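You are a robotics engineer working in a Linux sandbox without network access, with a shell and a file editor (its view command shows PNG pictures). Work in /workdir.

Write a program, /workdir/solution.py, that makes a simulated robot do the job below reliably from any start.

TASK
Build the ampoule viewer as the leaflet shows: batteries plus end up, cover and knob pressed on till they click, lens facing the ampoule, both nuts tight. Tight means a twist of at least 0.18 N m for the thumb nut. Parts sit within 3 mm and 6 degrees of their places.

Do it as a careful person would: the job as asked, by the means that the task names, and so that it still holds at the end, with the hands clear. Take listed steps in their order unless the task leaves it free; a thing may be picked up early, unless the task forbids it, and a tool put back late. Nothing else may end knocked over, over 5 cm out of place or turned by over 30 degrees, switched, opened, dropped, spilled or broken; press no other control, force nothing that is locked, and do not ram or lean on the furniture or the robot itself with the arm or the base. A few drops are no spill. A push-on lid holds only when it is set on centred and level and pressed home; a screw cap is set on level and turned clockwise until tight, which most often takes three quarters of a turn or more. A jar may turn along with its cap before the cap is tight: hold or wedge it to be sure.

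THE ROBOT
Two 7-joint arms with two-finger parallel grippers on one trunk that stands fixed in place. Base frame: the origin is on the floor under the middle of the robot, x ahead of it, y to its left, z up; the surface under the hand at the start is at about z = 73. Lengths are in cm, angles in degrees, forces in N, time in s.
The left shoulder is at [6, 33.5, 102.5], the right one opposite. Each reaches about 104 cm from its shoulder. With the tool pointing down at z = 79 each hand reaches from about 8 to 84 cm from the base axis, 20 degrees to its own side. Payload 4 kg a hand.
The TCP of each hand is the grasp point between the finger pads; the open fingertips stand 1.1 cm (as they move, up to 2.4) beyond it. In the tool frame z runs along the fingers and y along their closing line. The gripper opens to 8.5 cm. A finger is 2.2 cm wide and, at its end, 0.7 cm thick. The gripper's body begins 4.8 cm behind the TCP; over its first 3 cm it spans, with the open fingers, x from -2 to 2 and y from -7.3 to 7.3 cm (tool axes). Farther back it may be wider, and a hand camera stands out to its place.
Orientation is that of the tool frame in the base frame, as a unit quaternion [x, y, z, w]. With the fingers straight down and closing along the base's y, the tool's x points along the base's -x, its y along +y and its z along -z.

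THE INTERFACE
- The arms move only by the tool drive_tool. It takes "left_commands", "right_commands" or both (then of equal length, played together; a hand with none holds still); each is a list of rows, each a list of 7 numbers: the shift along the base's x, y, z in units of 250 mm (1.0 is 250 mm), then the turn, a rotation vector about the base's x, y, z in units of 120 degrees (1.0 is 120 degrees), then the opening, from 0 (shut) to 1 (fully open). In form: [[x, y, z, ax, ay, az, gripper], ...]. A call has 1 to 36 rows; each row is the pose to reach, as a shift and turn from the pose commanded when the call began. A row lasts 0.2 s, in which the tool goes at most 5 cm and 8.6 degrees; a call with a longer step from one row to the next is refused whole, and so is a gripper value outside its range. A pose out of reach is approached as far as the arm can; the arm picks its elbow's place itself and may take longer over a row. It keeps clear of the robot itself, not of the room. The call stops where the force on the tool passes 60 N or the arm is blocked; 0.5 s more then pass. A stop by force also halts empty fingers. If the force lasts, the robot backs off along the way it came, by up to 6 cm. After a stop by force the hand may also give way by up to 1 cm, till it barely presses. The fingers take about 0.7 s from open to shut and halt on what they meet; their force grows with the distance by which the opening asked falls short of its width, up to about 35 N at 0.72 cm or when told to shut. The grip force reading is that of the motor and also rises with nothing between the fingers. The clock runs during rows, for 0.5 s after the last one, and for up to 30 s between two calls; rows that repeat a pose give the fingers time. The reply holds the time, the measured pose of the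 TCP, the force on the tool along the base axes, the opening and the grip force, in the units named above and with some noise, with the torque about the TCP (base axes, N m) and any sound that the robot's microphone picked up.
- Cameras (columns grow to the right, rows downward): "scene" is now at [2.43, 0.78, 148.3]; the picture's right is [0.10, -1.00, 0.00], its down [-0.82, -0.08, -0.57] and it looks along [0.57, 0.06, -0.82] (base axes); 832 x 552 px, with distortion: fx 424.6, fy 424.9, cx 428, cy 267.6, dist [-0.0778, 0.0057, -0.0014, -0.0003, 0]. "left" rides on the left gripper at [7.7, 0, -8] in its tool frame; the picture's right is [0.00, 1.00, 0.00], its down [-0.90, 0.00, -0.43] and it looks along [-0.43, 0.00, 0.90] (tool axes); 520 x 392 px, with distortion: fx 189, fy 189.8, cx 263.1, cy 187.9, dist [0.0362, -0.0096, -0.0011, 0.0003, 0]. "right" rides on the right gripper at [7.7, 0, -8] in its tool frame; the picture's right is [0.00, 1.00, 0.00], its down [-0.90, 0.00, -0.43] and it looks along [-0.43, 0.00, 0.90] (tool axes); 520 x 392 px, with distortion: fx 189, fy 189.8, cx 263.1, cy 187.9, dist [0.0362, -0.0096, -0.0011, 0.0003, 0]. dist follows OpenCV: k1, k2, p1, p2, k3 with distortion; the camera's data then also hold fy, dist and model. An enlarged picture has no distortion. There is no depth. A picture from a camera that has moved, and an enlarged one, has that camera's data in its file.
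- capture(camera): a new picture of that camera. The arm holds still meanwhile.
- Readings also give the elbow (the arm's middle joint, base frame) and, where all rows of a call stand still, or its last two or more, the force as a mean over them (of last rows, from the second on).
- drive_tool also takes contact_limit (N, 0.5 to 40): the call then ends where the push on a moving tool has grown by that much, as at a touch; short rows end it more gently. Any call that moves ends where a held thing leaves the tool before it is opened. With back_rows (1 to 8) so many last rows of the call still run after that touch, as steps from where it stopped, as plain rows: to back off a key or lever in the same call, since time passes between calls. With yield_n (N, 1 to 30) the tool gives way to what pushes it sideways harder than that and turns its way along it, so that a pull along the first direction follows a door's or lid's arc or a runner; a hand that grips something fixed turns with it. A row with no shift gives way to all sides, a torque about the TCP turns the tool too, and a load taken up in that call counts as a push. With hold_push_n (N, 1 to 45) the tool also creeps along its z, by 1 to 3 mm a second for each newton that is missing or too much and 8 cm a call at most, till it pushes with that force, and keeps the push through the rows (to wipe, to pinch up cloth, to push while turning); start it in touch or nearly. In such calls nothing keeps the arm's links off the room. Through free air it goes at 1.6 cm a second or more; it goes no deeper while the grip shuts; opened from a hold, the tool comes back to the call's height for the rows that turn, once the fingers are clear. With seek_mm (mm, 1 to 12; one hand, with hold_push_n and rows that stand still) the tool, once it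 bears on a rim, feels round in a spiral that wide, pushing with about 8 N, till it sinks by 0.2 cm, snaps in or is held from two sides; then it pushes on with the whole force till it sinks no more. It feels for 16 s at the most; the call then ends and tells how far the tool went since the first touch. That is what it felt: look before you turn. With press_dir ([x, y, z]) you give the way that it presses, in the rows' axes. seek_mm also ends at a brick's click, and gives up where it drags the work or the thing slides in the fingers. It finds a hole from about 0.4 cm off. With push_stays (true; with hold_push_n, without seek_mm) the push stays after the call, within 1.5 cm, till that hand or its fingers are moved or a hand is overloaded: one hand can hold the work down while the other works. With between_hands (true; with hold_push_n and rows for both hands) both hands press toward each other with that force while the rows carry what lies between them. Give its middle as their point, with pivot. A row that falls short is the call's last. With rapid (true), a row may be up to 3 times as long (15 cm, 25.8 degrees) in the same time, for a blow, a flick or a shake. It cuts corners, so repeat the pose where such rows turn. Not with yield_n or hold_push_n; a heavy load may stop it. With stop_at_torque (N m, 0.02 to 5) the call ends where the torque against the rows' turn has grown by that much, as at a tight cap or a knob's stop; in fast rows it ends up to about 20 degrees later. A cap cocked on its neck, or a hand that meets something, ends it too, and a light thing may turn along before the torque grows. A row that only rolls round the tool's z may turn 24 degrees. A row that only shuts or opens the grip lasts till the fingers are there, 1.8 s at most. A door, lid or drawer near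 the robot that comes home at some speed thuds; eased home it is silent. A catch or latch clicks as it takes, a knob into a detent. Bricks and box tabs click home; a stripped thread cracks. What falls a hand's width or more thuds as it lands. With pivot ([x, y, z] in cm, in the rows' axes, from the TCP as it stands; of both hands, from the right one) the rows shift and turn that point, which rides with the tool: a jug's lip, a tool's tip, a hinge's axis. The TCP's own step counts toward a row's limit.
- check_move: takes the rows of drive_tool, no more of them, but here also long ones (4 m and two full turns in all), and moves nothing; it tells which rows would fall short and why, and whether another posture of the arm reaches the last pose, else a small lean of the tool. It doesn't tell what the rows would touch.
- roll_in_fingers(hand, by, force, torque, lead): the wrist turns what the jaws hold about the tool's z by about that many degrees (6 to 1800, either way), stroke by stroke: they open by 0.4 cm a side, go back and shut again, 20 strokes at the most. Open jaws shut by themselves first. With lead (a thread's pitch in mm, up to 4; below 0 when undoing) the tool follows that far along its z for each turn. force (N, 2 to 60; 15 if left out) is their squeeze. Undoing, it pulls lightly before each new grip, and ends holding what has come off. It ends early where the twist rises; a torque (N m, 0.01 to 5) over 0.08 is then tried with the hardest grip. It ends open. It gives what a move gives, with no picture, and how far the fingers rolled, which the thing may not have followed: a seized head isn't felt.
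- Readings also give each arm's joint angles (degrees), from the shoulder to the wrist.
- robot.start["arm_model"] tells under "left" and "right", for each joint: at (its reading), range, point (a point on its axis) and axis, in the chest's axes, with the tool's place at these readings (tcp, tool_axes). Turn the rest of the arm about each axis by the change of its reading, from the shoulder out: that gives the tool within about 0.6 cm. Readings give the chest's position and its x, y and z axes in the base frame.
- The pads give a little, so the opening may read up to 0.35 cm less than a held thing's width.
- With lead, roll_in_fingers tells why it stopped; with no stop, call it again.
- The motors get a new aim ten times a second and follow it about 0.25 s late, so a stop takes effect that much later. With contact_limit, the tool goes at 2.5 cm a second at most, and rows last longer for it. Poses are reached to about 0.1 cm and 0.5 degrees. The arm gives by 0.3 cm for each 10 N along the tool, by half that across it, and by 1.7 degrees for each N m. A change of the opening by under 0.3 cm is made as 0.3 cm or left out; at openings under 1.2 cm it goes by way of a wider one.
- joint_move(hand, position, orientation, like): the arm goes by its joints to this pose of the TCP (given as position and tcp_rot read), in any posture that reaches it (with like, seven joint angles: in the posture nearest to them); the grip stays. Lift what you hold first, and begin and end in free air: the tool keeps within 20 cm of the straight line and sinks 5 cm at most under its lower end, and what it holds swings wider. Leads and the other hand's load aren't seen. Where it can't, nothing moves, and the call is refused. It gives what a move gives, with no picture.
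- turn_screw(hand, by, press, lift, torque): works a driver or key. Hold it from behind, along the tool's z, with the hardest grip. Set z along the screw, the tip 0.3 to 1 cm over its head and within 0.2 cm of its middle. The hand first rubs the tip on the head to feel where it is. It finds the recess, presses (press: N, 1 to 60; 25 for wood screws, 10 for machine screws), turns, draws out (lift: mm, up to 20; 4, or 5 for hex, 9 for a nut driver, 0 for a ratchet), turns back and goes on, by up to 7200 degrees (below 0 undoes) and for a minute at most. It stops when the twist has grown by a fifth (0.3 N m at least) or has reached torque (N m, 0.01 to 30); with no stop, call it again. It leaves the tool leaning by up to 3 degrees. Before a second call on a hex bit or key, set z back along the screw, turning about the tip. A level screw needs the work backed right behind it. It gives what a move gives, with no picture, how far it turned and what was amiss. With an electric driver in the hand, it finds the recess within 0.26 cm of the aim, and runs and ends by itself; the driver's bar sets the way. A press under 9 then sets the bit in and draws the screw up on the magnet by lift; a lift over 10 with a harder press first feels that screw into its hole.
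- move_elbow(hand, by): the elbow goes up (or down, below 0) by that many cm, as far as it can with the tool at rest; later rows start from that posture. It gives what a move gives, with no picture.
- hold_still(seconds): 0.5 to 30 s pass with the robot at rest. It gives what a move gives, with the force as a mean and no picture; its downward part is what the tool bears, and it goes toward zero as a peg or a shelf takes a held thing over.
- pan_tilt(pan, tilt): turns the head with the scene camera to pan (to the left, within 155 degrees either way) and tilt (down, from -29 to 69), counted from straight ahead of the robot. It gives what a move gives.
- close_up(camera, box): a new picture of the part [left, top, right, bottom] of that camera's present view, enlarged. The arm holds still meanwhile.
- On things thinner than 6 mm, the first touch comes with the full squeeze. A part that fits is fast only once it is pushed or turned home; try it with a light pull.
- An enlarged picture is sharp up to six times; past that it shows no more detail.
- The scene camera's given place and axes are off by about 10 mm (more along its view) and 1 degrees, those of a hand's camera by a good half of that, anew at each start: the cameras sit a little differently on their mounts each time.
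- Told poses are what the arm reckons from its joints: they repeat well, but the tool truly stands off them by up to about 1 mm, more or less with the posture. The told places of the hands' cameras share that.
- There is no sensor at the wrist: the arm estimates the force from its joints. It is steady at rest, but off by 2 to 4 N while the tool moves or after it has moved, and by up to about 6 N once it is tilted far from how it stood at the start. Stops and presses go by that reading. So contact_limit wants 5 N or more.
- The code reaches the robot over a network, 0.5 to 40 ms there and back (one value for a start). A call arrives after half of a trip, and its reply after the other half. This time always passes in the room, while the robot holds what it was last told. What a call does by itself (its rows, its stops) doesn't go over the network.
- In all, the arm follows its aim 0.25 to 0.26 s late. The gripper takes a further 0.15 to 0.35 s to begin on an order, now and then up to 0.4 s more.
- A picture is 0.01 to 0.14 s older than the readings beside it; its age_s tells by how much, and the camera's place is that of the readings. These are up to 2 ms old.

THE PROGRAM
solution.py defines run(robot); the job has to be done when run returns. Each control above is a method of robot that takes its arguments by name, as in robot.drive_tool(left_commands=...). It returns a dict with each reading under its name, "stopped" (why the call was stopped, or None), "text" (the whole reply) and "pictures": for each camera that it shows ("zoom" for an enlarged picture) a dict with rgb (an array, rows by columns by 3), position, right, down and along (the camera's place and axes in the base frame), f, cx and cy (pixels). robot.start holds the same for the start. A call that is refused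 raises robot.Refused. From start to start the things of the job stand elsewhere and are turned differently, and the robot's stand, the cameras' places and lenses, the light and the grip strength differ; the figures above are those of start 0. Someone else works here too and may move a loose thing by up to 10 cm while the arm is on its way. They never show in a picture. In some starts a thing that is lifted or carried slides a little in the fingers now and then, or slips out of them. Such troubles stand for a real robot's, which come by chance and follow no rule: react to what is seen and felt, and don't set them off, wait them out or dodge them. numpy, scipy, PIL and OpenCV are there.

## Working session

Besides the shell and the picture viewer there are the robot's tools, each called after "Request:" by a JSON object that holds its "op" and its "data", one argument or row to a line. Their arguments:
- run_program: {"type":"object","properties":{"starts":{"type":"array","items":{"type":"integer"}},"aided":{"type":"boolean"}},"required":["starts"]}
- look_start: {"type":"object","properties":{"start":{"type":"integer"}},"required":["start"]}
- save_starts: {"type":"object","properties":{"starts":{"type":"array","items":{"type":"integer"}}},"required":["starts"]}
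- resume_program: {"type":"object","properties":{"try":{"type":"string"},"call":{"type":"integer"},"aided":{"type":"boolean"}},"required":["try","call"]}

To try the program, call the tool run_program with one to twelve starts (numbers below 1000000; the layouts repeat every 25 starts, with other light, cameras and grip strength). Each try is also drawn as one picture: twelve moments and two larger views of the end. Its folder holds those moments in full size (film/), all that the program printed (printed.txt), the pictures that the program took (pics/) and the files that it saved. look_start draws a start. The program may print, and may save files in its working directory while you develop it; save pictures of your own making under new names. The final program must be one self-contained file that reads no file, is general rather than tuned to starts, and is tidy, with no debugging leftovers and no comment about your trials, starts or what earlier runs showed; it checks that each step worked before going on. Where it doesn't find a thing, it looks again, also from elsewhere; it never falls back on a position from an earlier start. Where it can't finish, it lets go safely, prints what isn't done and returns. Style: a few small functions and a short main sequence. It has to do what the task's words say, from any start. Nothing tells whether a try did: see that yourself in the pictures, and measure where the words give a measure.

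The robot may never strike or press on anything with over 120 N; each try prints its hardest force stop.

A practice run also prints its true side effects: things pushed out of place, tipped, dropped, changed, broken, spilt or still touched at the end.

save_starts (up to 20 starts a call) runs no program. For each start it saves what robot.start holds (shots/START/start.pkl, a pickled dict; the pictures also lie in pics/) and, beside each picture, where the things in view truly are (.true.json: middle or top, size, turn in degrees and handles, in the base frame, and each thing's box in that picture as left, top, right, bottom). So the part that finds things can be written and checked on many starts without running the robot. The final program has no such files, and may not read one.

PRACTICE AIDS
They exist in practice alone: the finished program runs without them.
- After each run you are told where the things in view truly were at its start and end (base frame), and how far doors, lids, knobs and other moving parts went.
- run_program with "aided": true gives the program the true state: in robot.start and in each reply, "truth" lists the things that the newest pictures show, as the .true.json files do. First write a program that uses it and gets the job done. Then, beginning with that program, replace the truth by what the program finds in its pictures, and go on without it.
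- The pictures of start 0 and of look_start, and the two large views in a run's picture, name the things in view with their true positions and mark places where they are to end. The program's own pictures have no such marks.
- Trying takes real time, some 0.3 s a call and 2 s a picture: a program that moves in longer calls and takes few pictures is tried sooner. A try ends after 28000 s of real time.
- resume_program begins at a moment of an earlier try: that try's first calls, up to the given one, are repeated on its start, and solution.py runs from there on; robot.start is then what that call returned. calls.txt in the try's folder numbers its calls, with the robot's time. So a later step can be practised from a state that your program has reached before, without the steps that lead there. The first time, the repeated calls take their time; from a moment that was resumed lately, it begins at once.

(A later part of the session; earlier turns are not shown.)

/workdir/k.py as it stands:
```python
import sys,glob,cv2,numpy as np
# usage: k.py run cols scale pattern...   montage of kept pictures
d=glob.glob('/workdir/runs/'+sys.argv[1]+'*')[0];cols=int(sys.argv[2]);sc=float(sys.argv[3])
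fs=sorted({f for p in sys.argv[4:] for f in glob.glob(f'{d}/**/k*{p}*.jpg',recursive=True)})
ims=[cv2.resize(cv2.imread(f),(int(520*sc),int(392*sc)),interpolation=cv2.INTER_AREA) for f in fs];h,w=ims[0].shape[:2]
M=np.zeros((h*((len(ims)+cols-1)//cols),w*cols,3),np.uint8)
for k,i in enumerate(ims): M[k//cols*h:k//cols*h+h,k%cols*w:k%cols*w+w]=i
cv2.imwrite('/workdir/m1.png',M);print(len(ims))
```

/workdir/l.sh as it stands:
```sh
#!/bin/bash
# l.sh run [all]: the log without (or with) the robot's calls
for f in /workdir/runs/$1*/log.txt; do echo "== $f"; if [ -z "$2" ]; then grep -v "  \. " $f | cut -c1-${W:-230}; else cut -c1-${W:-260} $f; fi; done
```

View /workdir/runs/011_start0/film.png

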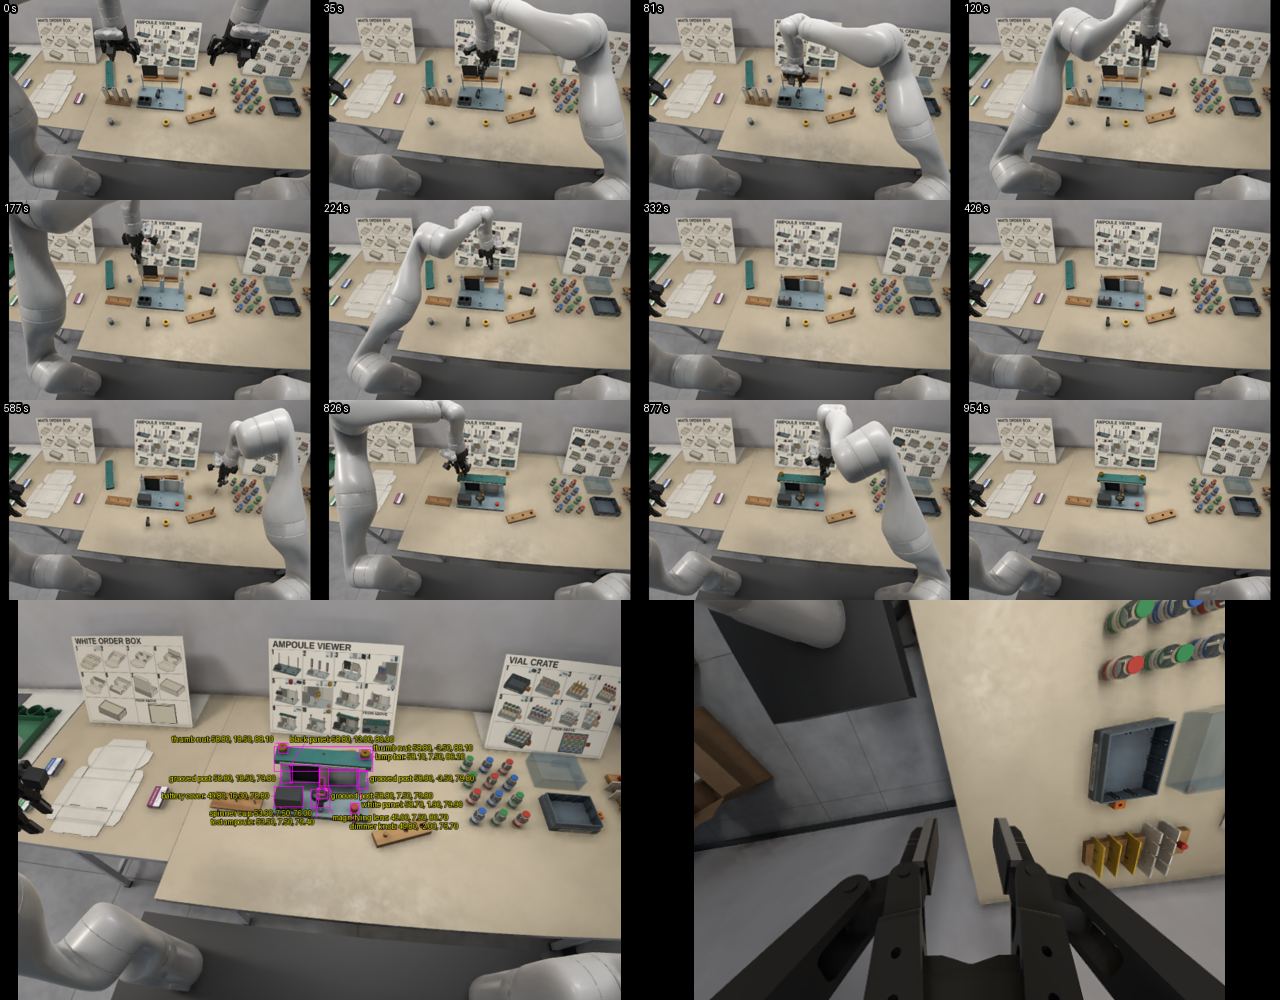

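```bash
cd /workdir; W=330 ./l.sh 011_start0 all | awk -F'[][]' '($2>=155 && $2<=166) || ($2>=319 && $2<=329)'; sed -n 1,12p runs/011_start0/calls.txt | cut -c1-200; cat runs/011_start0/printed.txt | head -30
```

```text
[155]   . drive r {'contact_limit': 8} 8r t 341.0 [67.59, -24.65, 75.8] F [-0.6, -1.1, 1.5] w 3.68 0.1 j7 48.9  
[156]   . drive r  4r t 342.7 [67.61, -24.63, 75.89] F [-0.4, -1.7, 1.3] w 2.16 28.2 j7 49.3  
[157]   . drive r  5r t 344.2 [67.67, -24.61, 78.86] F [-0.1, -1.5, -1.5] w 2.16 27.9 j7 48.7  
[158]   . drive r  23r t 349.4 [49.89, -2.04, 79.63] F [-0.1, -1.2, -0.3] w 2.16 28.0 j7 87.7  
[159] sight knob slid (-0.05 0.05 0.13 | -0.0 -2.0 -0.2) base (-0.06 0.11 -0.00 | 0.0 -0.0 0.0) edges 0.864
[160]   . drive r  3r t 351.0 [49.82, -1.93, 79.2] F [1.2, -0.2, 1.7] w 2.16 28.6 j7 89.4  
[161] sight knob slid (-0.01 0.01 0.00 | 0.0 0.1 0.2) base (-0.06 0.11 0.01 | -0.0 -0.0 0.0) edges 0.87
[162]   . drive r  2r t 352.5 [49.83, -1.92, 79.22] F [1.2, -0.2, 1.6] w 2.16 28.1 j7 89.4  
[162] aim error (0.01 0.02 1.41 | 0.0 0.0 -0.1)
[163]   . drive r {'contact_limit': 8} 5r t 354.1 [49.84, -1.94, 77.8] F [-0.3, -1.8, 3.0] w 2.16 28.0 j7 89.3 stopped in row 5 (right hand): the force on the tool changed by as much as was asked; the commanded pose now lies on the row's line, as far along as the tool got stopped in row 5 (right hand): the force on the tool chan
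[163] stopped at (0.03 0.02 -0.01 | 0.0 0.0 -0.1)
[164]   . drive r {'hold_push_n': 30, 'press_dir': [0, 0, -1]} 5r t 355.6 [49.8, -1.91, 77.13] F [-6.4, -7.1, 25.7] w 2.16 27.8 j7 89.2  heard: snap
[164] pushed to (-0.01 0.01 -0.67 | 0.1 -0.0 0.1)
[165]   . drive r  4r t 358.2 [49.8, -1.91, 77.12] F [0.2, -1.4, 2.3] w 3.16 0.1 j7 89.1  
[166]   . drive r  5r t 359.7 [49.82, -1.9, 80.46] F [-0.6, -1.2, -0.9] w 3.16 0.1 j7 88.4  
[166] TROUBLE the right arm was held up on its way
[319]   . drive l  5r t 755.9 [36.88, 7.45, 78.63] F [1.6, -0.7, -1.3] w 2.52 29.4 j7 75.8  
[320]   . drive l  16r t 759.6 [58.82, 18.52, 91.45] F [1.9, -0.8, -1.0] w 2.52 28.8 j7 77.2  
[321] sight nut slid (-0.15 -0.00 0.13 | -0.0 -0.7 0.0) base (0.00 0.00 0.00 | -0.0 0.0 0.0) edges 0.975
[322]   . drive l  2r t 761.0 [58.69, 18.47, 91.09] F [1.8, -0.6, 0.0] w 2.52 28.8 j7 77.6  
[323] sight nut slid (-0.00 -0.00 0.00 | 0.0 0.1 -0.1) base (0.00 0.00 0.00 | -0.0 0.0 0.0) edges 0.966
[324]   . drive l  2r t 762.4 [58.71, 18.46, 91.01] F [2.6, -0.4, -2.3] w 2.52 29.6 j7 77.9  
[324] aim error (0.01 -0.01 1.14 | -0.1 0.3 -0.2)
[325]   . drive l {'contact_limit': 8} 4r t 763.7 [58.82, 18.58, 90.26] F [0.8, 1.2, 1.3] w 2.52 28.9 j7 77.4 stopped in row 4 (left hand): the force on the tool changed by as much as was asked; the commanded pose now lies on the row's line, as far along as the tool got stopped in row 4 (left hand): the force on the tool changed
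[325] stopped at (0.16 -0.11 0.39 | -0.0 -0.3 -0.1)
[326]   . roll_ l {'by': 1800, 'force': 15, 'torque': 0.3, 'lead': 1.0}  t 825.6 [58.78, 18.55, 90.04] F [1.4, -0.4, 0.6] w 3.84 0.1 j7 169.4  fingers rolled: 840.0 / strokes: 6
[326] rolled to (-0.08 -0.18 0.17 | -119.9 -0.1 0.1)
[327]   . drive l  4r t 826.9 [58.78, 18.55, 90.05] F [1.5, -0.5, 0.7] w 3.52 0.0 j7 169.4  
[328]   . drive l  5r t 828.4 [58.78, 18.53, 94.57] F [1.1, -0.6, -0.4] w 3.52 0.1 j7 171.3  
[329] SEATED nut (-0.03 -0.18 0.25 | -119.9 -1.4 0.2) rate 0.467
1 3.6 s drive_tool
2 7.1 s drive_tool
3 7.2 s capture
4 9.8 s close_up
5 14.0 s drive_tool
6 14.1 s close_up
7 17.2 s drive_tool
8 17.2 s close_up
9 20.4 s drive_tool
10 20.4 s close_up
11 26.5 s drive_tool
12 31.4 s drive_tool
```

```bash
cd /workdir; W=260 ./l.sh 011_start1 all | awk -F'[][]' '($2>=5 && $2<=25) || ($2>=84 && $2<=115)' | cut -c1-250
```

```text
[5]   . drive l  20r t 14.4 [58.28, 2.47, 95.11] F [0.7, -0.1, 0.9] w 8.53 0.0 j7 119.2  
[7]   . drive l  13r t 17.5 [56.02, 3.9, 95.1] F [0.7, -2.5, 1.8] w 8.53 0.1 j7 40.9  
[9]   . drive l  13r t 20.7 [54.35, 1.67, 95.07] F [0.0, -0.4, 1.3] w 8.53 0.1 j7 -37.5  
[10] calib left (-0.63 -0.02 -0.53 | -0.1 -0.3 -0.1) (58.82 2.65 74.57 | 0.5 0.0 -0.0) [0.73, 0.78, 0.81]
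[11]   . drive l  19r t 27.1 [23.93, 55.93, 103.92] F [0.8, -1.0, -0.2] w 8.53 0.1 j7 131.2  
[12]   . drive r  21r t 31.8 [57.69, 2.16, 95.05] F [-1.2, 2.1, 0.7] w 8.53 0.1 j7 112.0  
[14]   . drive r  13r t 35.0 [55.54, 0.5, 95.18] F [-1.1, 0.9, -1.1] w 8.53 0.1 j7 30.8  
[16]   . drive r  13r t 38.1 [53.76, 2.72, 95.22] F [-0.4, 0.7, 0.7] w 8.53 0.0 j7 -48.8  
[17] calib right (-0.47 0.27 0.10 | 0.1 0.1 0.2) (58.84 2.75 74.58 | -0.1 -0.0 0.1) [0.7, 0.71, 0.78]
[18]   . drive r  21r t 44.7 [23.97, -56.17, 104.04] F [0.9, 1.1, -1.3] w 8.53 0.1 j7 132.5  
[18] scene fix (0.32 -0.20 -0.88 | 1.1 -0.7 -0.5)
[25] survey bar 66.8,30.4,73.0 -89 r48; black panel 70.6,10.5,73.8 88 r82; white panel 70.3,-2.7,73.8 90 r64; post 56.7,33.7,73.8 103 r79; post 58.0,28.3,73.8 104 r72; post 59.3,22.8,73.8 103 r61; block 40.3,-24.2,73.0 81 r70; cover 33.3,1.1,73.0 86 
[25] plan post left cost 2.535 w 1.98 (56.64 33.94 85.00 | -76.8 -10.0 -180.0) (58.82 -8.03 85.37 | -90.1 -9.9 -180.0)
[84]   . drive l {'contact_limit': 8} 23r t 194.6 [58.75, 8.12, 95.44] F [1.5, 0.2, 0.2] w 0.32 28.7 j7 65.5 stopped in row 3 (left hand): the force on the tool changed by as much as was asked; the commanded pose now lies on the row's line, as far al
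[84] stopped at (0.08 -0.06 10.30 | 3.7 0.3 -0.5)
[85]   . drive l  4r t 196.3 [58.53, 8.13, 95.46] F [-0.2, 0.3, 0.9] w 1.28 0.1 j7 65.6  
[86]   . drive l  5r t 197.8 [58.51, 8.14, 100.02] F [0.0, -1.2, 0.0] w 1.28 0.1 j7 65.1  
[87] SEATED black panel (0.03 -0.08 10.15 | 5.2 0.3 -0.2) rate 0.368
[87] plan white panel right cost 2.539 w 0.3 (70.35 -2.89 84.51 | -89.7 10.0 -180.0) (58.83 -2.99 85.28 | -90.1 10.1 -180.0)
[88]   . drive l  18r t 202.3 [23.94, 55.91, 103.93] F [-0.7, -2.0, 1.3] w 1.28 0.0 j7 130.2  
[89]   . drive r  22r t 207.4 [68.0, -5.34, 93.14] F [-2.4, 0.8, -2.2] w 1.81 0.0 j7 -96.1  
[90]   . drive r  6r t 209.1 [70.3, -3.02, 90.59] F [-0.9, 2.9, -1.5] w 1.81 0.0 j7 -105.7  
[91] inspect white panel (70.35 -2.66 73.80 | 90.3 -0.0 -0.0) -> (70.62 -2.61 73.80 | 89.4 0.1 -2.0) 0.724
[91] inspect white panel (70.54 -3.51 73.80 | 90.5 -0.0 0.0) -> (70.67 -3.59 73.80 | 90.8 -1.5 -0.6) 0.4
[92]   . drive r  4r t 211.3 [70.18, -2.88, 88.16] F [-0.4, 1.7, -1.8] w 1.81 0.0 j7 -105.1  
[93]   . drive r {'contact_limit': 8} 8r t 213.4 [70.24, -3.05, 84.43] F [-0.5, 1.3, -0.1] w 1.81 0.2 j7 -103.3  
[94]   . drive r  4r t 215.3 [70.24, -3.07, 84.53] F [0.0, 2.0, -1.0] w 0.27 29.2 j7 -103.3  
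[95]   . drive r  5r t 216.9 [70.24, -3.07, 87.51] F [-2.1, -0.2, -0.9] w 0.27 28.6 j7 -104.4  
[96]   . drive r  15r t 220.4 [58.79, -3.19, 97.01] F [-2.1, 1.4, 0.1] w 0.27 29.0 j7 -106.2  
[97] sight white panel slid (-0.03 0.01 0.05 | -0.0 -0.2 -0.0) base (0.01 0.06 -0.00 | -0.0 0.0 0.0) edges 0.634
[98]   . drive r  3r t 221.8 [58.81, -3.17, 96.49] F [-0.6, 1.6, -0.8] w 0.27 28.3 j7 -106.0  
[99] sight white panel slid (-0.04 0.01 0.05 | -0.0 -0.2 -0.0) base (-0.01 0.05 -0.01 | 0.0 0.0 -0.0) edges 0.669
[100]   . drive r  2r t 222.9 [58.93, -3.22, 96.53] F [-1.6, 0.9, -0.6] w 0.27 29.1 j7 -105.9  
[100] aim error (-0.05 -0.08 11.16 | 0.4 0.2 0.1)
[101]   . drive r {'contact_limit': 8} 24r t 228.7 [58.84, -3.15, 85.33] F [-1.7, 0.4, -0.7] w 0.27 29.5 j7 -101.8 stopped in row 24 (right hand): the force on the tool changed by as much as was asked; the commanded pose now lies on the row's line, a
[101] stopped at (0.08 -0.03 -0.04 | -0.1 -0.2 -0.1)
[102]   . drive r  4r t 230.2 [58.73, -3.15, 85.3] F [-0.5, 0.9, 0.0] w 1.28 0.1 j7 -102.2  
[103]   . drive r  5r t 231.7 [58.78, -3.18, 89.82] F [-0.6, 1.3, -0.4] w 1.28 0.0 j7 -103.8  
[104] SEATED white panel (0.14 -0.03 -0.07 | -0.1 -0.2 -0.2) rate 0.689
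[105]   . drive r  24r t 237.5 [25.41, -53.83, 103.52] F [-0.1, 0.6, -1.2] w 1.28 0.1 j7 119.3  
[106]   . drive r  2r t 238.4 [23.98, -56.1, 104.09] F [-0.4, 1.9, -0.9] w 1.28 0.0 j7 131.5  
[113] survey bar 66.8,30.4,73.0 -89 r80; block 40.3,-24.2,73.0 81 r71; cover 33.3,1.1,73.0 86 r99; battery 73.7,38.1,73.0 0 r74; battery 37.8,24.3,73.0 0 r65; cup 68.2,-18.3,73.0 0 r82; nut 77.4,-24.7,73.0 0 r85; nut 64.6,-12.9,73.0 0 r77; knob 50.3,
[113] plan battery right cost 5.688 w 2.58 (37.77 24.31 78.99 | 135.0 -0.0 180.0) (49.85 13.06 80.88 | 134.9 -0.0 180.0)
[114]   . drive r  29r t 275.0 [37.7, 24.11, 85.02] F [-1.4, 1.1, -1.5] w 4.07 0.0 j7 64.0  
[115] inspect battery (37.77 24.31 73.00 | 0.0 -0.0 0.0) -> (37.65 24.23 72.99 | 0.0 -0.0 -0.0) 0.806
[115] inspect battery (37.65 24.23 73.00 | 0.0 -0.0 -0.0) -> (37.65 24.23 72.99 | 0.0 -0.0 -0.0) 0.648
```

```bash
cd /workdir; cp solution.py solution_011.py; sed -n 322,328p runs/011_start0/calls.txt; cat > solution.py <<'EOF'
def run(robot):
    for k in range(5):
        r = robot.roll_in_fingers(hand='left', by=1800, force=15, torque=0.25, lead=1.0)
        print(k, {a: b for a, b in r.items() if a not in ('pictures', 'text') and not a.startswith(('right', 'chest', 'head'))})
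        print([l for l in r['text'].split('\n') if not l.startswith(('left', 'right', 'chest', 'head'))])
        robot.capture(camera='left')
        if k >= 3 and r['stopped']:
            break
EOF
```

```text
322 761.0 s drive_tool
323 761.0 s close_up
324 762.4 s drive_tool
325 763.7 s drive_tool
326 825.6 s roll_in_fingers
327 826.9 s drive_tool
328 828.4 s drive_tool
```

Request:
{"op": "resume_program", "data": {
  "try": "011_start0",
  "call": 325
}}

```text
start 0: the program ran to its end; ended at 961 s after 8 calls; force stops 0; side effects: none; picture: runs/012_start0/film.png
truly, at the start (base frame, cm): grooved post middle [50.3, 37.9, 79.4], turned -92.0 degrees; grooved post middle [50.1, 32.3, 79.4], turned -92.0 degrees; grooved post middle [49.9, 26.7, 79.4], turned -92.0 degrees; black panel middle [69.9, 16.2, 79.1], turned -87.0 degrees; white panel middle [70.6, 3.0, 79.1], turned -87.0 degrees; lamp bar middle [70.5, 44.1, 73.8], turned 19.0 degrees; battery middle [65.9, 29.1, 75.5], turned 66.0 degrees; battery middle [35.6, 32.2, 75.5], turned -1.0 degrees; spinner cup middle [38.1, 3.2, 74.4], turned 62.0 degrees; lens stalk middle [61.6, -25.2, 75.0], turned 159.0 degrees; magnifying lens middle [53.9, 9.3, 77.9], turned -17.0 degrees; test ampoule middle [46.3, -21.1, 77.1], turned -69.0 degrees; thumb nut middle [56.6, -9.3, 73.7], turned -14.0 degrees; thumb nut middle [75.7, -7.7, 73.7], turned 14.0 degrees; battery cover middle [61.5, -19.0, 74.4], turned -102.0 degrees; dimmer knob middle [67.5, -24.7, 73.9], turned -51.0 degrees
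truly, at the end (base frame, cm): grooved post middle [58.8, -3.5, 79.8], turned -90.0 degrees; grooved post middle [58.8, 7.5, 79.8], turned -91.0 degrees; grooved post middle [58.8, 18.5, 79.8], turned -89.0 degrees; black panel middle [58.8, 13.0, 80.0], turned -90.0 degrees; white panel middle [58.7, 1.9, 79.9], turned -90.0 degrees; lamp bar middle [58.1, 7.5, 86.2], turned -90.0 degrees; spinner cup middle [53.6, 7.5, 76.0], turned 94.0 degrees; magnifying lens middle [49.0, 7.5, 80.7], turned 91.0 degrees; test ampoule middle [53.5, 7.5, 79.4], turned -55.0 degrees; thumb nut middle [58.8, 18.5, 87.7], turned -47.0 degrees; thumb nut middle [75.7, -7.7, 73.7], turned 14.0 degrees; battery cover middle [49.8, 16.3, 78.8], turned -90.0 degrees; dimmer knob middle [49.8, -2.0, 75.7], turned 18.0 degrees; panel rest middle [69.5, 9.5, 74.3], turned -82.0 degrees; peg board middle [49.9, 32.3, 74.4], turned -92.0 degrees; leaflet middle [89.2, 7.5, 86.3], turned -90.0 degrees
0 {'stopped': None, 'time_s': 825.6, 'left_position': [58.78, 18.56, 90.02], 'left_tcp_rot': [0.254, 0.967, 0.001, -0.003], 'left_wrist_force': [1.4, -0.4, 0.6], 'left_mean force': [1.45, -0.46, 0.58], 'left_moment': [0.06, 0.07, 0.1], 'left_width': 3.84, 'left_finger_force': 0.1, 'left_joint angles': [-7.9, 47.9, -46.3, 75.7, 34.6, 71.1, 169.4], 'left_elbow': [36.51, 38.02, 131.0], 'fingers rolled': 840.0, 'strokes': 6}
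['time_s: 825.6', 'fingers rolled: 840.0', 'strokes: 6']
1 {'stopped': None, 'time_s': 898.3, 'left_position': [58.83, 18.49, 89.74], 'left_tcp_rot': [0.256, 0.967, 0.003, 0.002], 'left_wrist_force': [2.9, -0.4, -0.5], 'left_mean force': [2.96, -0.34, -0.54], 'left_moment': [-0.06, 0.27, 0.07], 'left_width': 3.84, 'left_finger_force': 0.0, 'left_joint angles': [-8.7, 48.5, -48.2, 76.5, 36.7, 70.8, 168.1], 'left_elbow': [36.67, 38.51, 130.71], 'fingers rolled': 900.0, 'strokes': 6}
['time_s: 898.3', 'fingers rolled: 900.0', 'strokes: 6']
2 {'stopped': 'the twist at the wrist rose to the torque asked for', 'time_s': 949.3, 'left_position': [58.77, 18.55, 89.68], 'left_tcp_rot': [0.867, -0.499, -0.002, -0.005], 'left_wrist_force': [1.2, -0.3, -0.4], 'left_mean force': [1.26, -0.16, -0.49], 'left_moment': [0.06, 0.08, 0.0], 'left_width': 3.84, 'left_finger_force': 0.1, 'left_joint angles': [8.8, 40.4, -12.2, 77.2, 9.5, 63.6, 37.4], 'left_elbow': [32.9, 29.4, 134.6], 'fingers rolled': 425.0, 'strokes': 5}
['time_s: 949.3', 'fingers rolled: 425.0', 'strokes: 5', 'stopped: the twist at the wrist rose to the torque asked for']
3 {'stopped': 'the twist at the wrist rose to the torque asked for', 'time_s': 961.4, 'left_position': [58.77, 18.56, 89.7], 'left_tcp_rot': [0.857, -0.516, -0.004, -0.004], 'left_wrist_force': [1.8, -1.9, -0.5], 'left_mean force': [1.73, -1.98, -0.69], 'left_moment': [0.26, 0.13, -0.05], 'left_width': 3.84, 'left_finger_force': 0.1, 'left_joint angles': [8.4, 40.5, -12.9, 77.0, 9.9, 63.9, 39.5], 'left_elbow': [33.0, 29.6, 134.6], 'fingers rolled': 2.0, 'strokes': 2}
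['time_s: 961.4', 'fingers rolled: 2.0', 'strokes: 2', 'stopped: the twist at the wrist rose to the torque asked for']
```

```bash
cd /workdir; W=260 ./l.sh 011_start1 all | awk -F'[][]' '($2>=76 && $2<=84)' | cut -c1-250; ls runs/011_start1/k0[78]*; rm -f m1.png; python3 k.py 011_start1 2 1.25 080_ 078_ 099_ 069_
```

```text
[76]   . drive l  5r t 169.0 [70.52, 10.39, 87.36] F [-0.6, -0.9, 1.6] w 0.27 28.6 j7 74.8  
[77]   . drive l  15r t 172.6 [58.66, 8.01, 96.84] F [0.9, -0.1, 1.5] w 0.27 28.9 j7 68.6  
[78] sight black panel slid (-0.01 -0.01 0.05 | -0.3 -0.8 -0.1) base (0.04 -0.06 -0.01 | -0.0 -0.0 -0.0) edges 0.903
[79]   . drive l  3r t 174.0 [58.83, 8.1, 96.35] F [0.9, -1.2, 1.4] w 0.27 28.3 j7 69.6  
[80] sight black panel slid (-0.00 0.00 0.02 | 0.0 -0.1 -0.0) base (0.01 -0.05 -0.01 | -0.0 -0.0 -0.0) edges 0.886
[81]   . drive l  2r t 175.2 [58.81, 8.0, 96.22] F [0.3, -0.6, 1.3] w 0.27 28.5 j7 69.5  
[81] aim error (0.02 -0.01 11.08 | 0.0 -0.0 0.1)
[82]   . drive l {'contact_limit': 8} 24r t 176.4 [58.83, 7.96, 95.83] F [0.4, -0.1, 1.9] w 0.27 28.5 j7 69.5 stopped in row 4 (left hand): the force on the tool changed by as much as was asked; the commanded pose now lies on the row's line, as far a
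[82] stopped at (-0.02 -0.03 10.69 | 0.0 -0.0 0.1)
[83]   . drive l {'hold_push_n': 8, 'press_dir': [0, 0, -1], 'seek_mm': 3} 5r t 193.5 [58.72, 8.04, 95.63] F [1.2, -1.8, 9.5] w 0.27 28.5 j7 65.8  the left tool went since the first touch: [-0.17, 0.06, -0.19]
[83] pushed to (-0.12 -0.04 10.49 | 3.7 1.0 -0.5)
[84]   . drive l {'contact_limit': 8} 23r t 194.6 [58.75, 8.12, 95.44] F [1.5, 0.2, 0.2] w 0.32 28.7 j7 65.5 stopped in row 3 (left hand): the force on the tool changed by as much as was asked; the commanded pose now lies on the row's line, as far al
[84] stopped at (0.08 -0.06 10.30 | 3.7 0.3 -0.5)
runs/011_start1/k070.pkl
runs/011_start1/k070_seated_post.jpg
runs/011_start1/k072.pkl
runs/011_start1/k072_inspect_black_panel.jpg
runs/011_start1/k078.pkl
runs/011_start1/k078_sight_black_panel.jpg
runs/011_start1/k080.pkl
runs/011_start1/k080_sight_black_panel.jpg
runs/011_start1/k087.pkl
runs/011_start1/k087_seated_black_panel.jpg
3
```

View /workdir/m1.png

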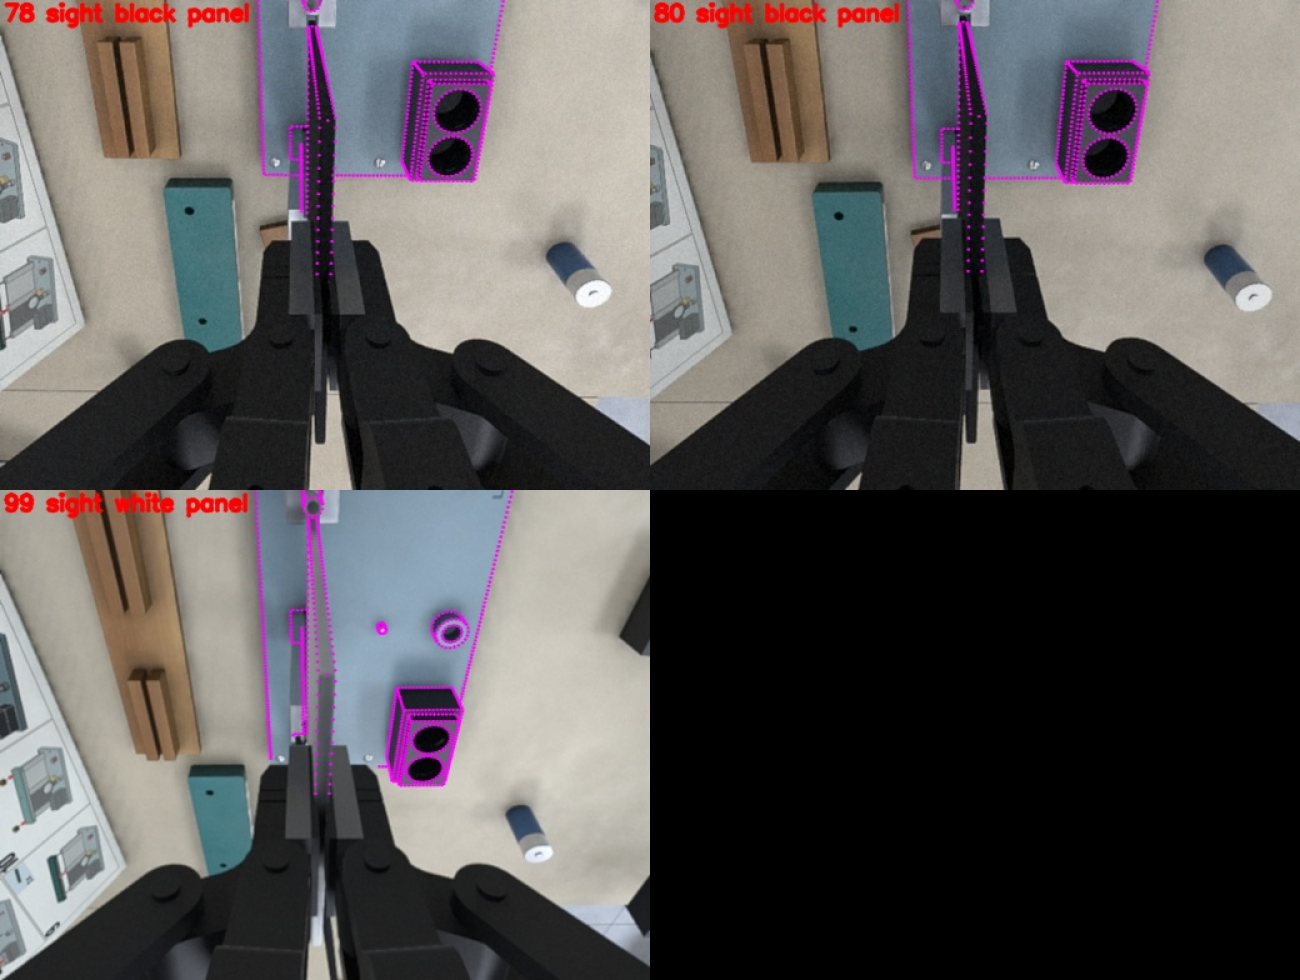

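```bash
cd /workdir; W=200 ./l.sh 011_start0 all | awk -F'[][]' '($2>=199 && $2<=205) || ($2>=166 && $2<=168)'; W=200 ./l.sh 011_start1 all | grep -A4 "hold_push" | head -40;  W=200 ./l.sh 011_start4 all | grep -A4 "hold_push" | head -40; cat t7.py; cat x_collect.py | head -40
```

```text
[166]   . drive r  5r t 359.7 [49.82, -1.9, 80.46] F [-0.6, -1.2, -0.9] w 3.16 0.1 j7 88.4  
[166] TROUBLE the right arm was held up on its way
[167]   . drive r  24r t 365.1 [23.79, -56.1, 103.96] F [-0.2, 0.9, 1.1] w 3.16 0.1 j7 131.0  
[199]   . drive r  2r t 476.3 [49.81, 16.42, 83.33] F [0.3, -2.8, 0.7] w 4.2 29.5 j7 47.2  
[199] aim error (0.02 -0.02 2.86 | -0.1 -0.1 -0.2)
[200]   . drive r {'contact_limit': 8} 7r t 478.3 [49.86, 16.42, 80.64] F [0.2, -2.4, 3.0] w 4.2 28.9 j7 47.1 stopped in row 7 (right hand): the force on the tool changed by as much as was asked; the 
[200] stopped at (0.02 0.05 0.17 | -0.1 -0.1 0.1)
[201]   . drive r {'hold_push_n': 30, 'press_dir': [0, 0, -1]} 5r t 479.9 [49.84, 16.36, 80.45] F [-8.3, -13.1, 29.2] w 4.2 29.5 j7 47.2  heard: snap
[201] pushed to (0.08 0.03 -0.02 | -0.1 0.1 0.1)
[202]   . drive r  4r t 482.2 [49.83, 16.35, 80.45] F [0.5, -1.5, 1.3] w 5.2 0.1 j7 47.2  
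[203]   . drive r  5r t 483.8 [49.88, 16.45, 83.08] F [0.9, -2.1, -1.4] w 5.2 0.0 j7 46.8  
[203] TROUBLE the right arm was held up on its way
[204]   . drive r  28r t 489.9 [23.83, -56.05, 104.1] F [1.1, -0.5, -0.2] w 5.2 0.1 j7 125.7  
[83]   . drive l {'hold_push_n': 8, 'press_dir': [0, 0, -1], 'seek_mm': 3} 5r t 193.5 [58.72, 8.04, 95.63] F [1.2, -1.8, 9.5] w 0.27 28.5 j7 65.8  the left tool went since the first touch: [-0.17, 0.0
[83] pushed to (-0.12 -0.04 10.49 | 3.7 1.0 -0.5)
[84]   . drive l {'contact_limit': 8} 23r t 194.6 [58.75, 8.12, 95.44] F [1.5, 0.2, 0.2] w 0.32 28.7 j7 65.5 stopped in row 3 (left hand): the force on the tool changed by as much as was asked; the co
[84] stopped at (0.08 -0.06 10.30 | 3.7 0.3 -0.5)
[85]   . drive l  4r t 196.3 [58.53, 8.13, 95.46] F [-0.2, 0.3, 0.9] w 1.28 0.1 j7 65.6  
--
[157]   . drive l {'hold_push_n': 30, 'press_dir': [0, 0, -1]} 5r t 352.1 [49.66, -7.27, 77.14] F [-6.9, 8.0, 24.7] w 2.21 29.3 j7 77.8  heard: snap
[157] pushed to (0.15 0.02 -0.72 | 0.1 -0.1 0.1)
[158]   . drive l  4r t 354.3 [49.66, -7.26, 77.14] F [0.2, -0.6, 1.7] w 3.19 0.1 j7 77.7  
[159]   . drive l  5r t 355.8 [49.62, -7.35, 80.3] F [0.6, -1.8, 1.2] w 3.19 0.0 j7 77.5  
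[159] TROUBLE the left arm was held up on its way
[171]   . drive l {'hold_push_n': 30, 'press_dir': [0, 0, -1]} 5r t 436.0 [49.73, -7.05, 77.58] F [-8.6, 10.2, 30.4] w 2.16 39.1 j7 77.9  
[171] pushed to (0.18 0.01 -0.15 | 0.1 0.0 0.1)
[172]   . drive l  4r t 438.8 [49.72, -7.08, 77.75] F [-1.2, -1.7, -0.8] w 3.12 0.0 j7 77.8  
[173]   . drive l  5r t 440.3 [49.61, -7.23, 80.33] F [0.1, -0.5, 0.4] w 3.12 0.2 j7 77.4  
[173] TROUBLE the left arm was held up on its way
--
[206]   . drive l {'hold_push_n': 30, 'press_dir': [0, 0, -1], 'seek_mm': 3} 5r t 534.5 [49.77, -6.83, 77.57] F [-0.8, -0.9, 0.9] w 2.21 34.2 j7 83.1 stopped in row 5 (left hand): it sank and bears ag
[206] pushed to (0.06 -0.01 -0.13 | -0.5 0.8 -1.1)
[207]   . drive l  4r t 536.2 [49.77, -6.83, 77.58] F [-1.2, 0.1, 0.5] w 3.2 0.0 j7 83.1  
[208]   . drive l  5r t 537.7 [49.78, -6.81, 82.04] F [-1.7, -1.4, 0.1] w 3.2 0.1 j7 82.4  
[209] SEATED knob (0.06 0.15 -0.07 | -0.5 -0.4 -0.5) rate 0.923
--
[223]   . drive r {'hold_push_n': 30, 'press_dir': [0, 0, -1]} 5r t 567.1 [49.85, 11.05, 80.52] F [-7.4, -8.1, 28.7] w 4.21 39.3 j7 52.9  heard: snap
[223] pushed to (-0.01 -0.00 -0.05 | 0.0 0.3 0.1)
[224]   . drive r  4r t 569.0 [49.93, 11.02, 80.51] F [1.1, 1.6, 0.3] w 5.15 0.1 j7 52.8  
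[225]   . drive r  5r t 570.5 [49.84, 11.06, 83.16] F [1.2, 1.0, -0.5] w 5.15 0.0 j7 52.1  
[225] TROUBLE the right arm was held up on its way
exec(open('dev.py').read())
stats,fixes=pickle.load(open('stats.pkl','rb'));B=pickle.load(open('bases.pkl','rb'))
for s in eval(sys.argv[1]):
    P=data(s);tab=table_colour(P[0]);base=Thing('base',B[s]);t=time.time();tr=truth(s);pa=[];REJ.clear()
    for p,(x,y) in zip(P[1:7],[(x,y) for x in (41,70) for y in (-29,5,39)]):
        v=View(p,fixes[s],tab);pl=grid(17,.5)*[.88,1,1]+[x,y,73]
        pl[distance(base.shape[0],pl+[0,0,.8])<0,2]=PLATE;q=apply(inv(base.pose),pl);pa.append((v,pl[(q[:,0]<18.5)|(abs(q[:,1])>24)]))
    C=discover(pa,[base]);line=[]
    for n in KINDS:
        if n=='base':continue
        c=[th for th in C if th.name==n];T=[T for m,T in tr if m==n]
        ok=lambda th:not T or any(norm((th.pose-U)[:2,3])<.6 for U in T)
        line.append('%s %s/%d'%(n[:4],','.join(('%d' if ok(th) else '!%d!')%(100*th.rating) for th in c) if n!='vial' else len(c),100*max([th.rating for th in REJ if th.name==n],default=0)))
    print(s,'%.0fs'%(time.time()-t),' '.join(line),flush=True)

def run(robot):
    L,R=Arm(robot,'left'),Arm(robot,'right')
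    L.park();R.park()
    lens=robot.start['pictures']['scene']; pose=View(lens).pose
    wide=View(robot.capture(camera='scene')['pictures']['scene'])
    for x in (41,70):
        for y in (-29,5,39):
            zoom(robot,'scene',pose,lens,corners([box(32,38,73,80,x=x,y=y)]))
    t=tints(wide.blurred(1),table_colour(lens)); m=((t[...,1]-t[...,0]>.22)&(t[...,2]>-.6)).astype(np.float32)
    G=grid(25,1)+[50,5,74.6];sc=sample(m,wide.project(G[:,None]+grid(6,1)*[1,2,0])).mean(1)
    B=G[sc>sc.max()-.02].mean(0);LOG(B)
    zoom(robot,'scene',pose,lens,corners([box(22,34,73,88,x=B[0],y=B[1])]))
    for a in (R,L):
        for yaw in (15,100,185):
            T=frame(B[0],B[1],95,yaw*a.side)@tool(2,0,0)
            a.travel(a.leaned(T))
            a.look(corners([box(17,29,73,80,x=B[0],y=B[1])]))
        a.travel(a.leaned(tool(66,5+12*a.side,97,30*a.side)))
        robot.capture(camera=a.name)
        a.park()
```

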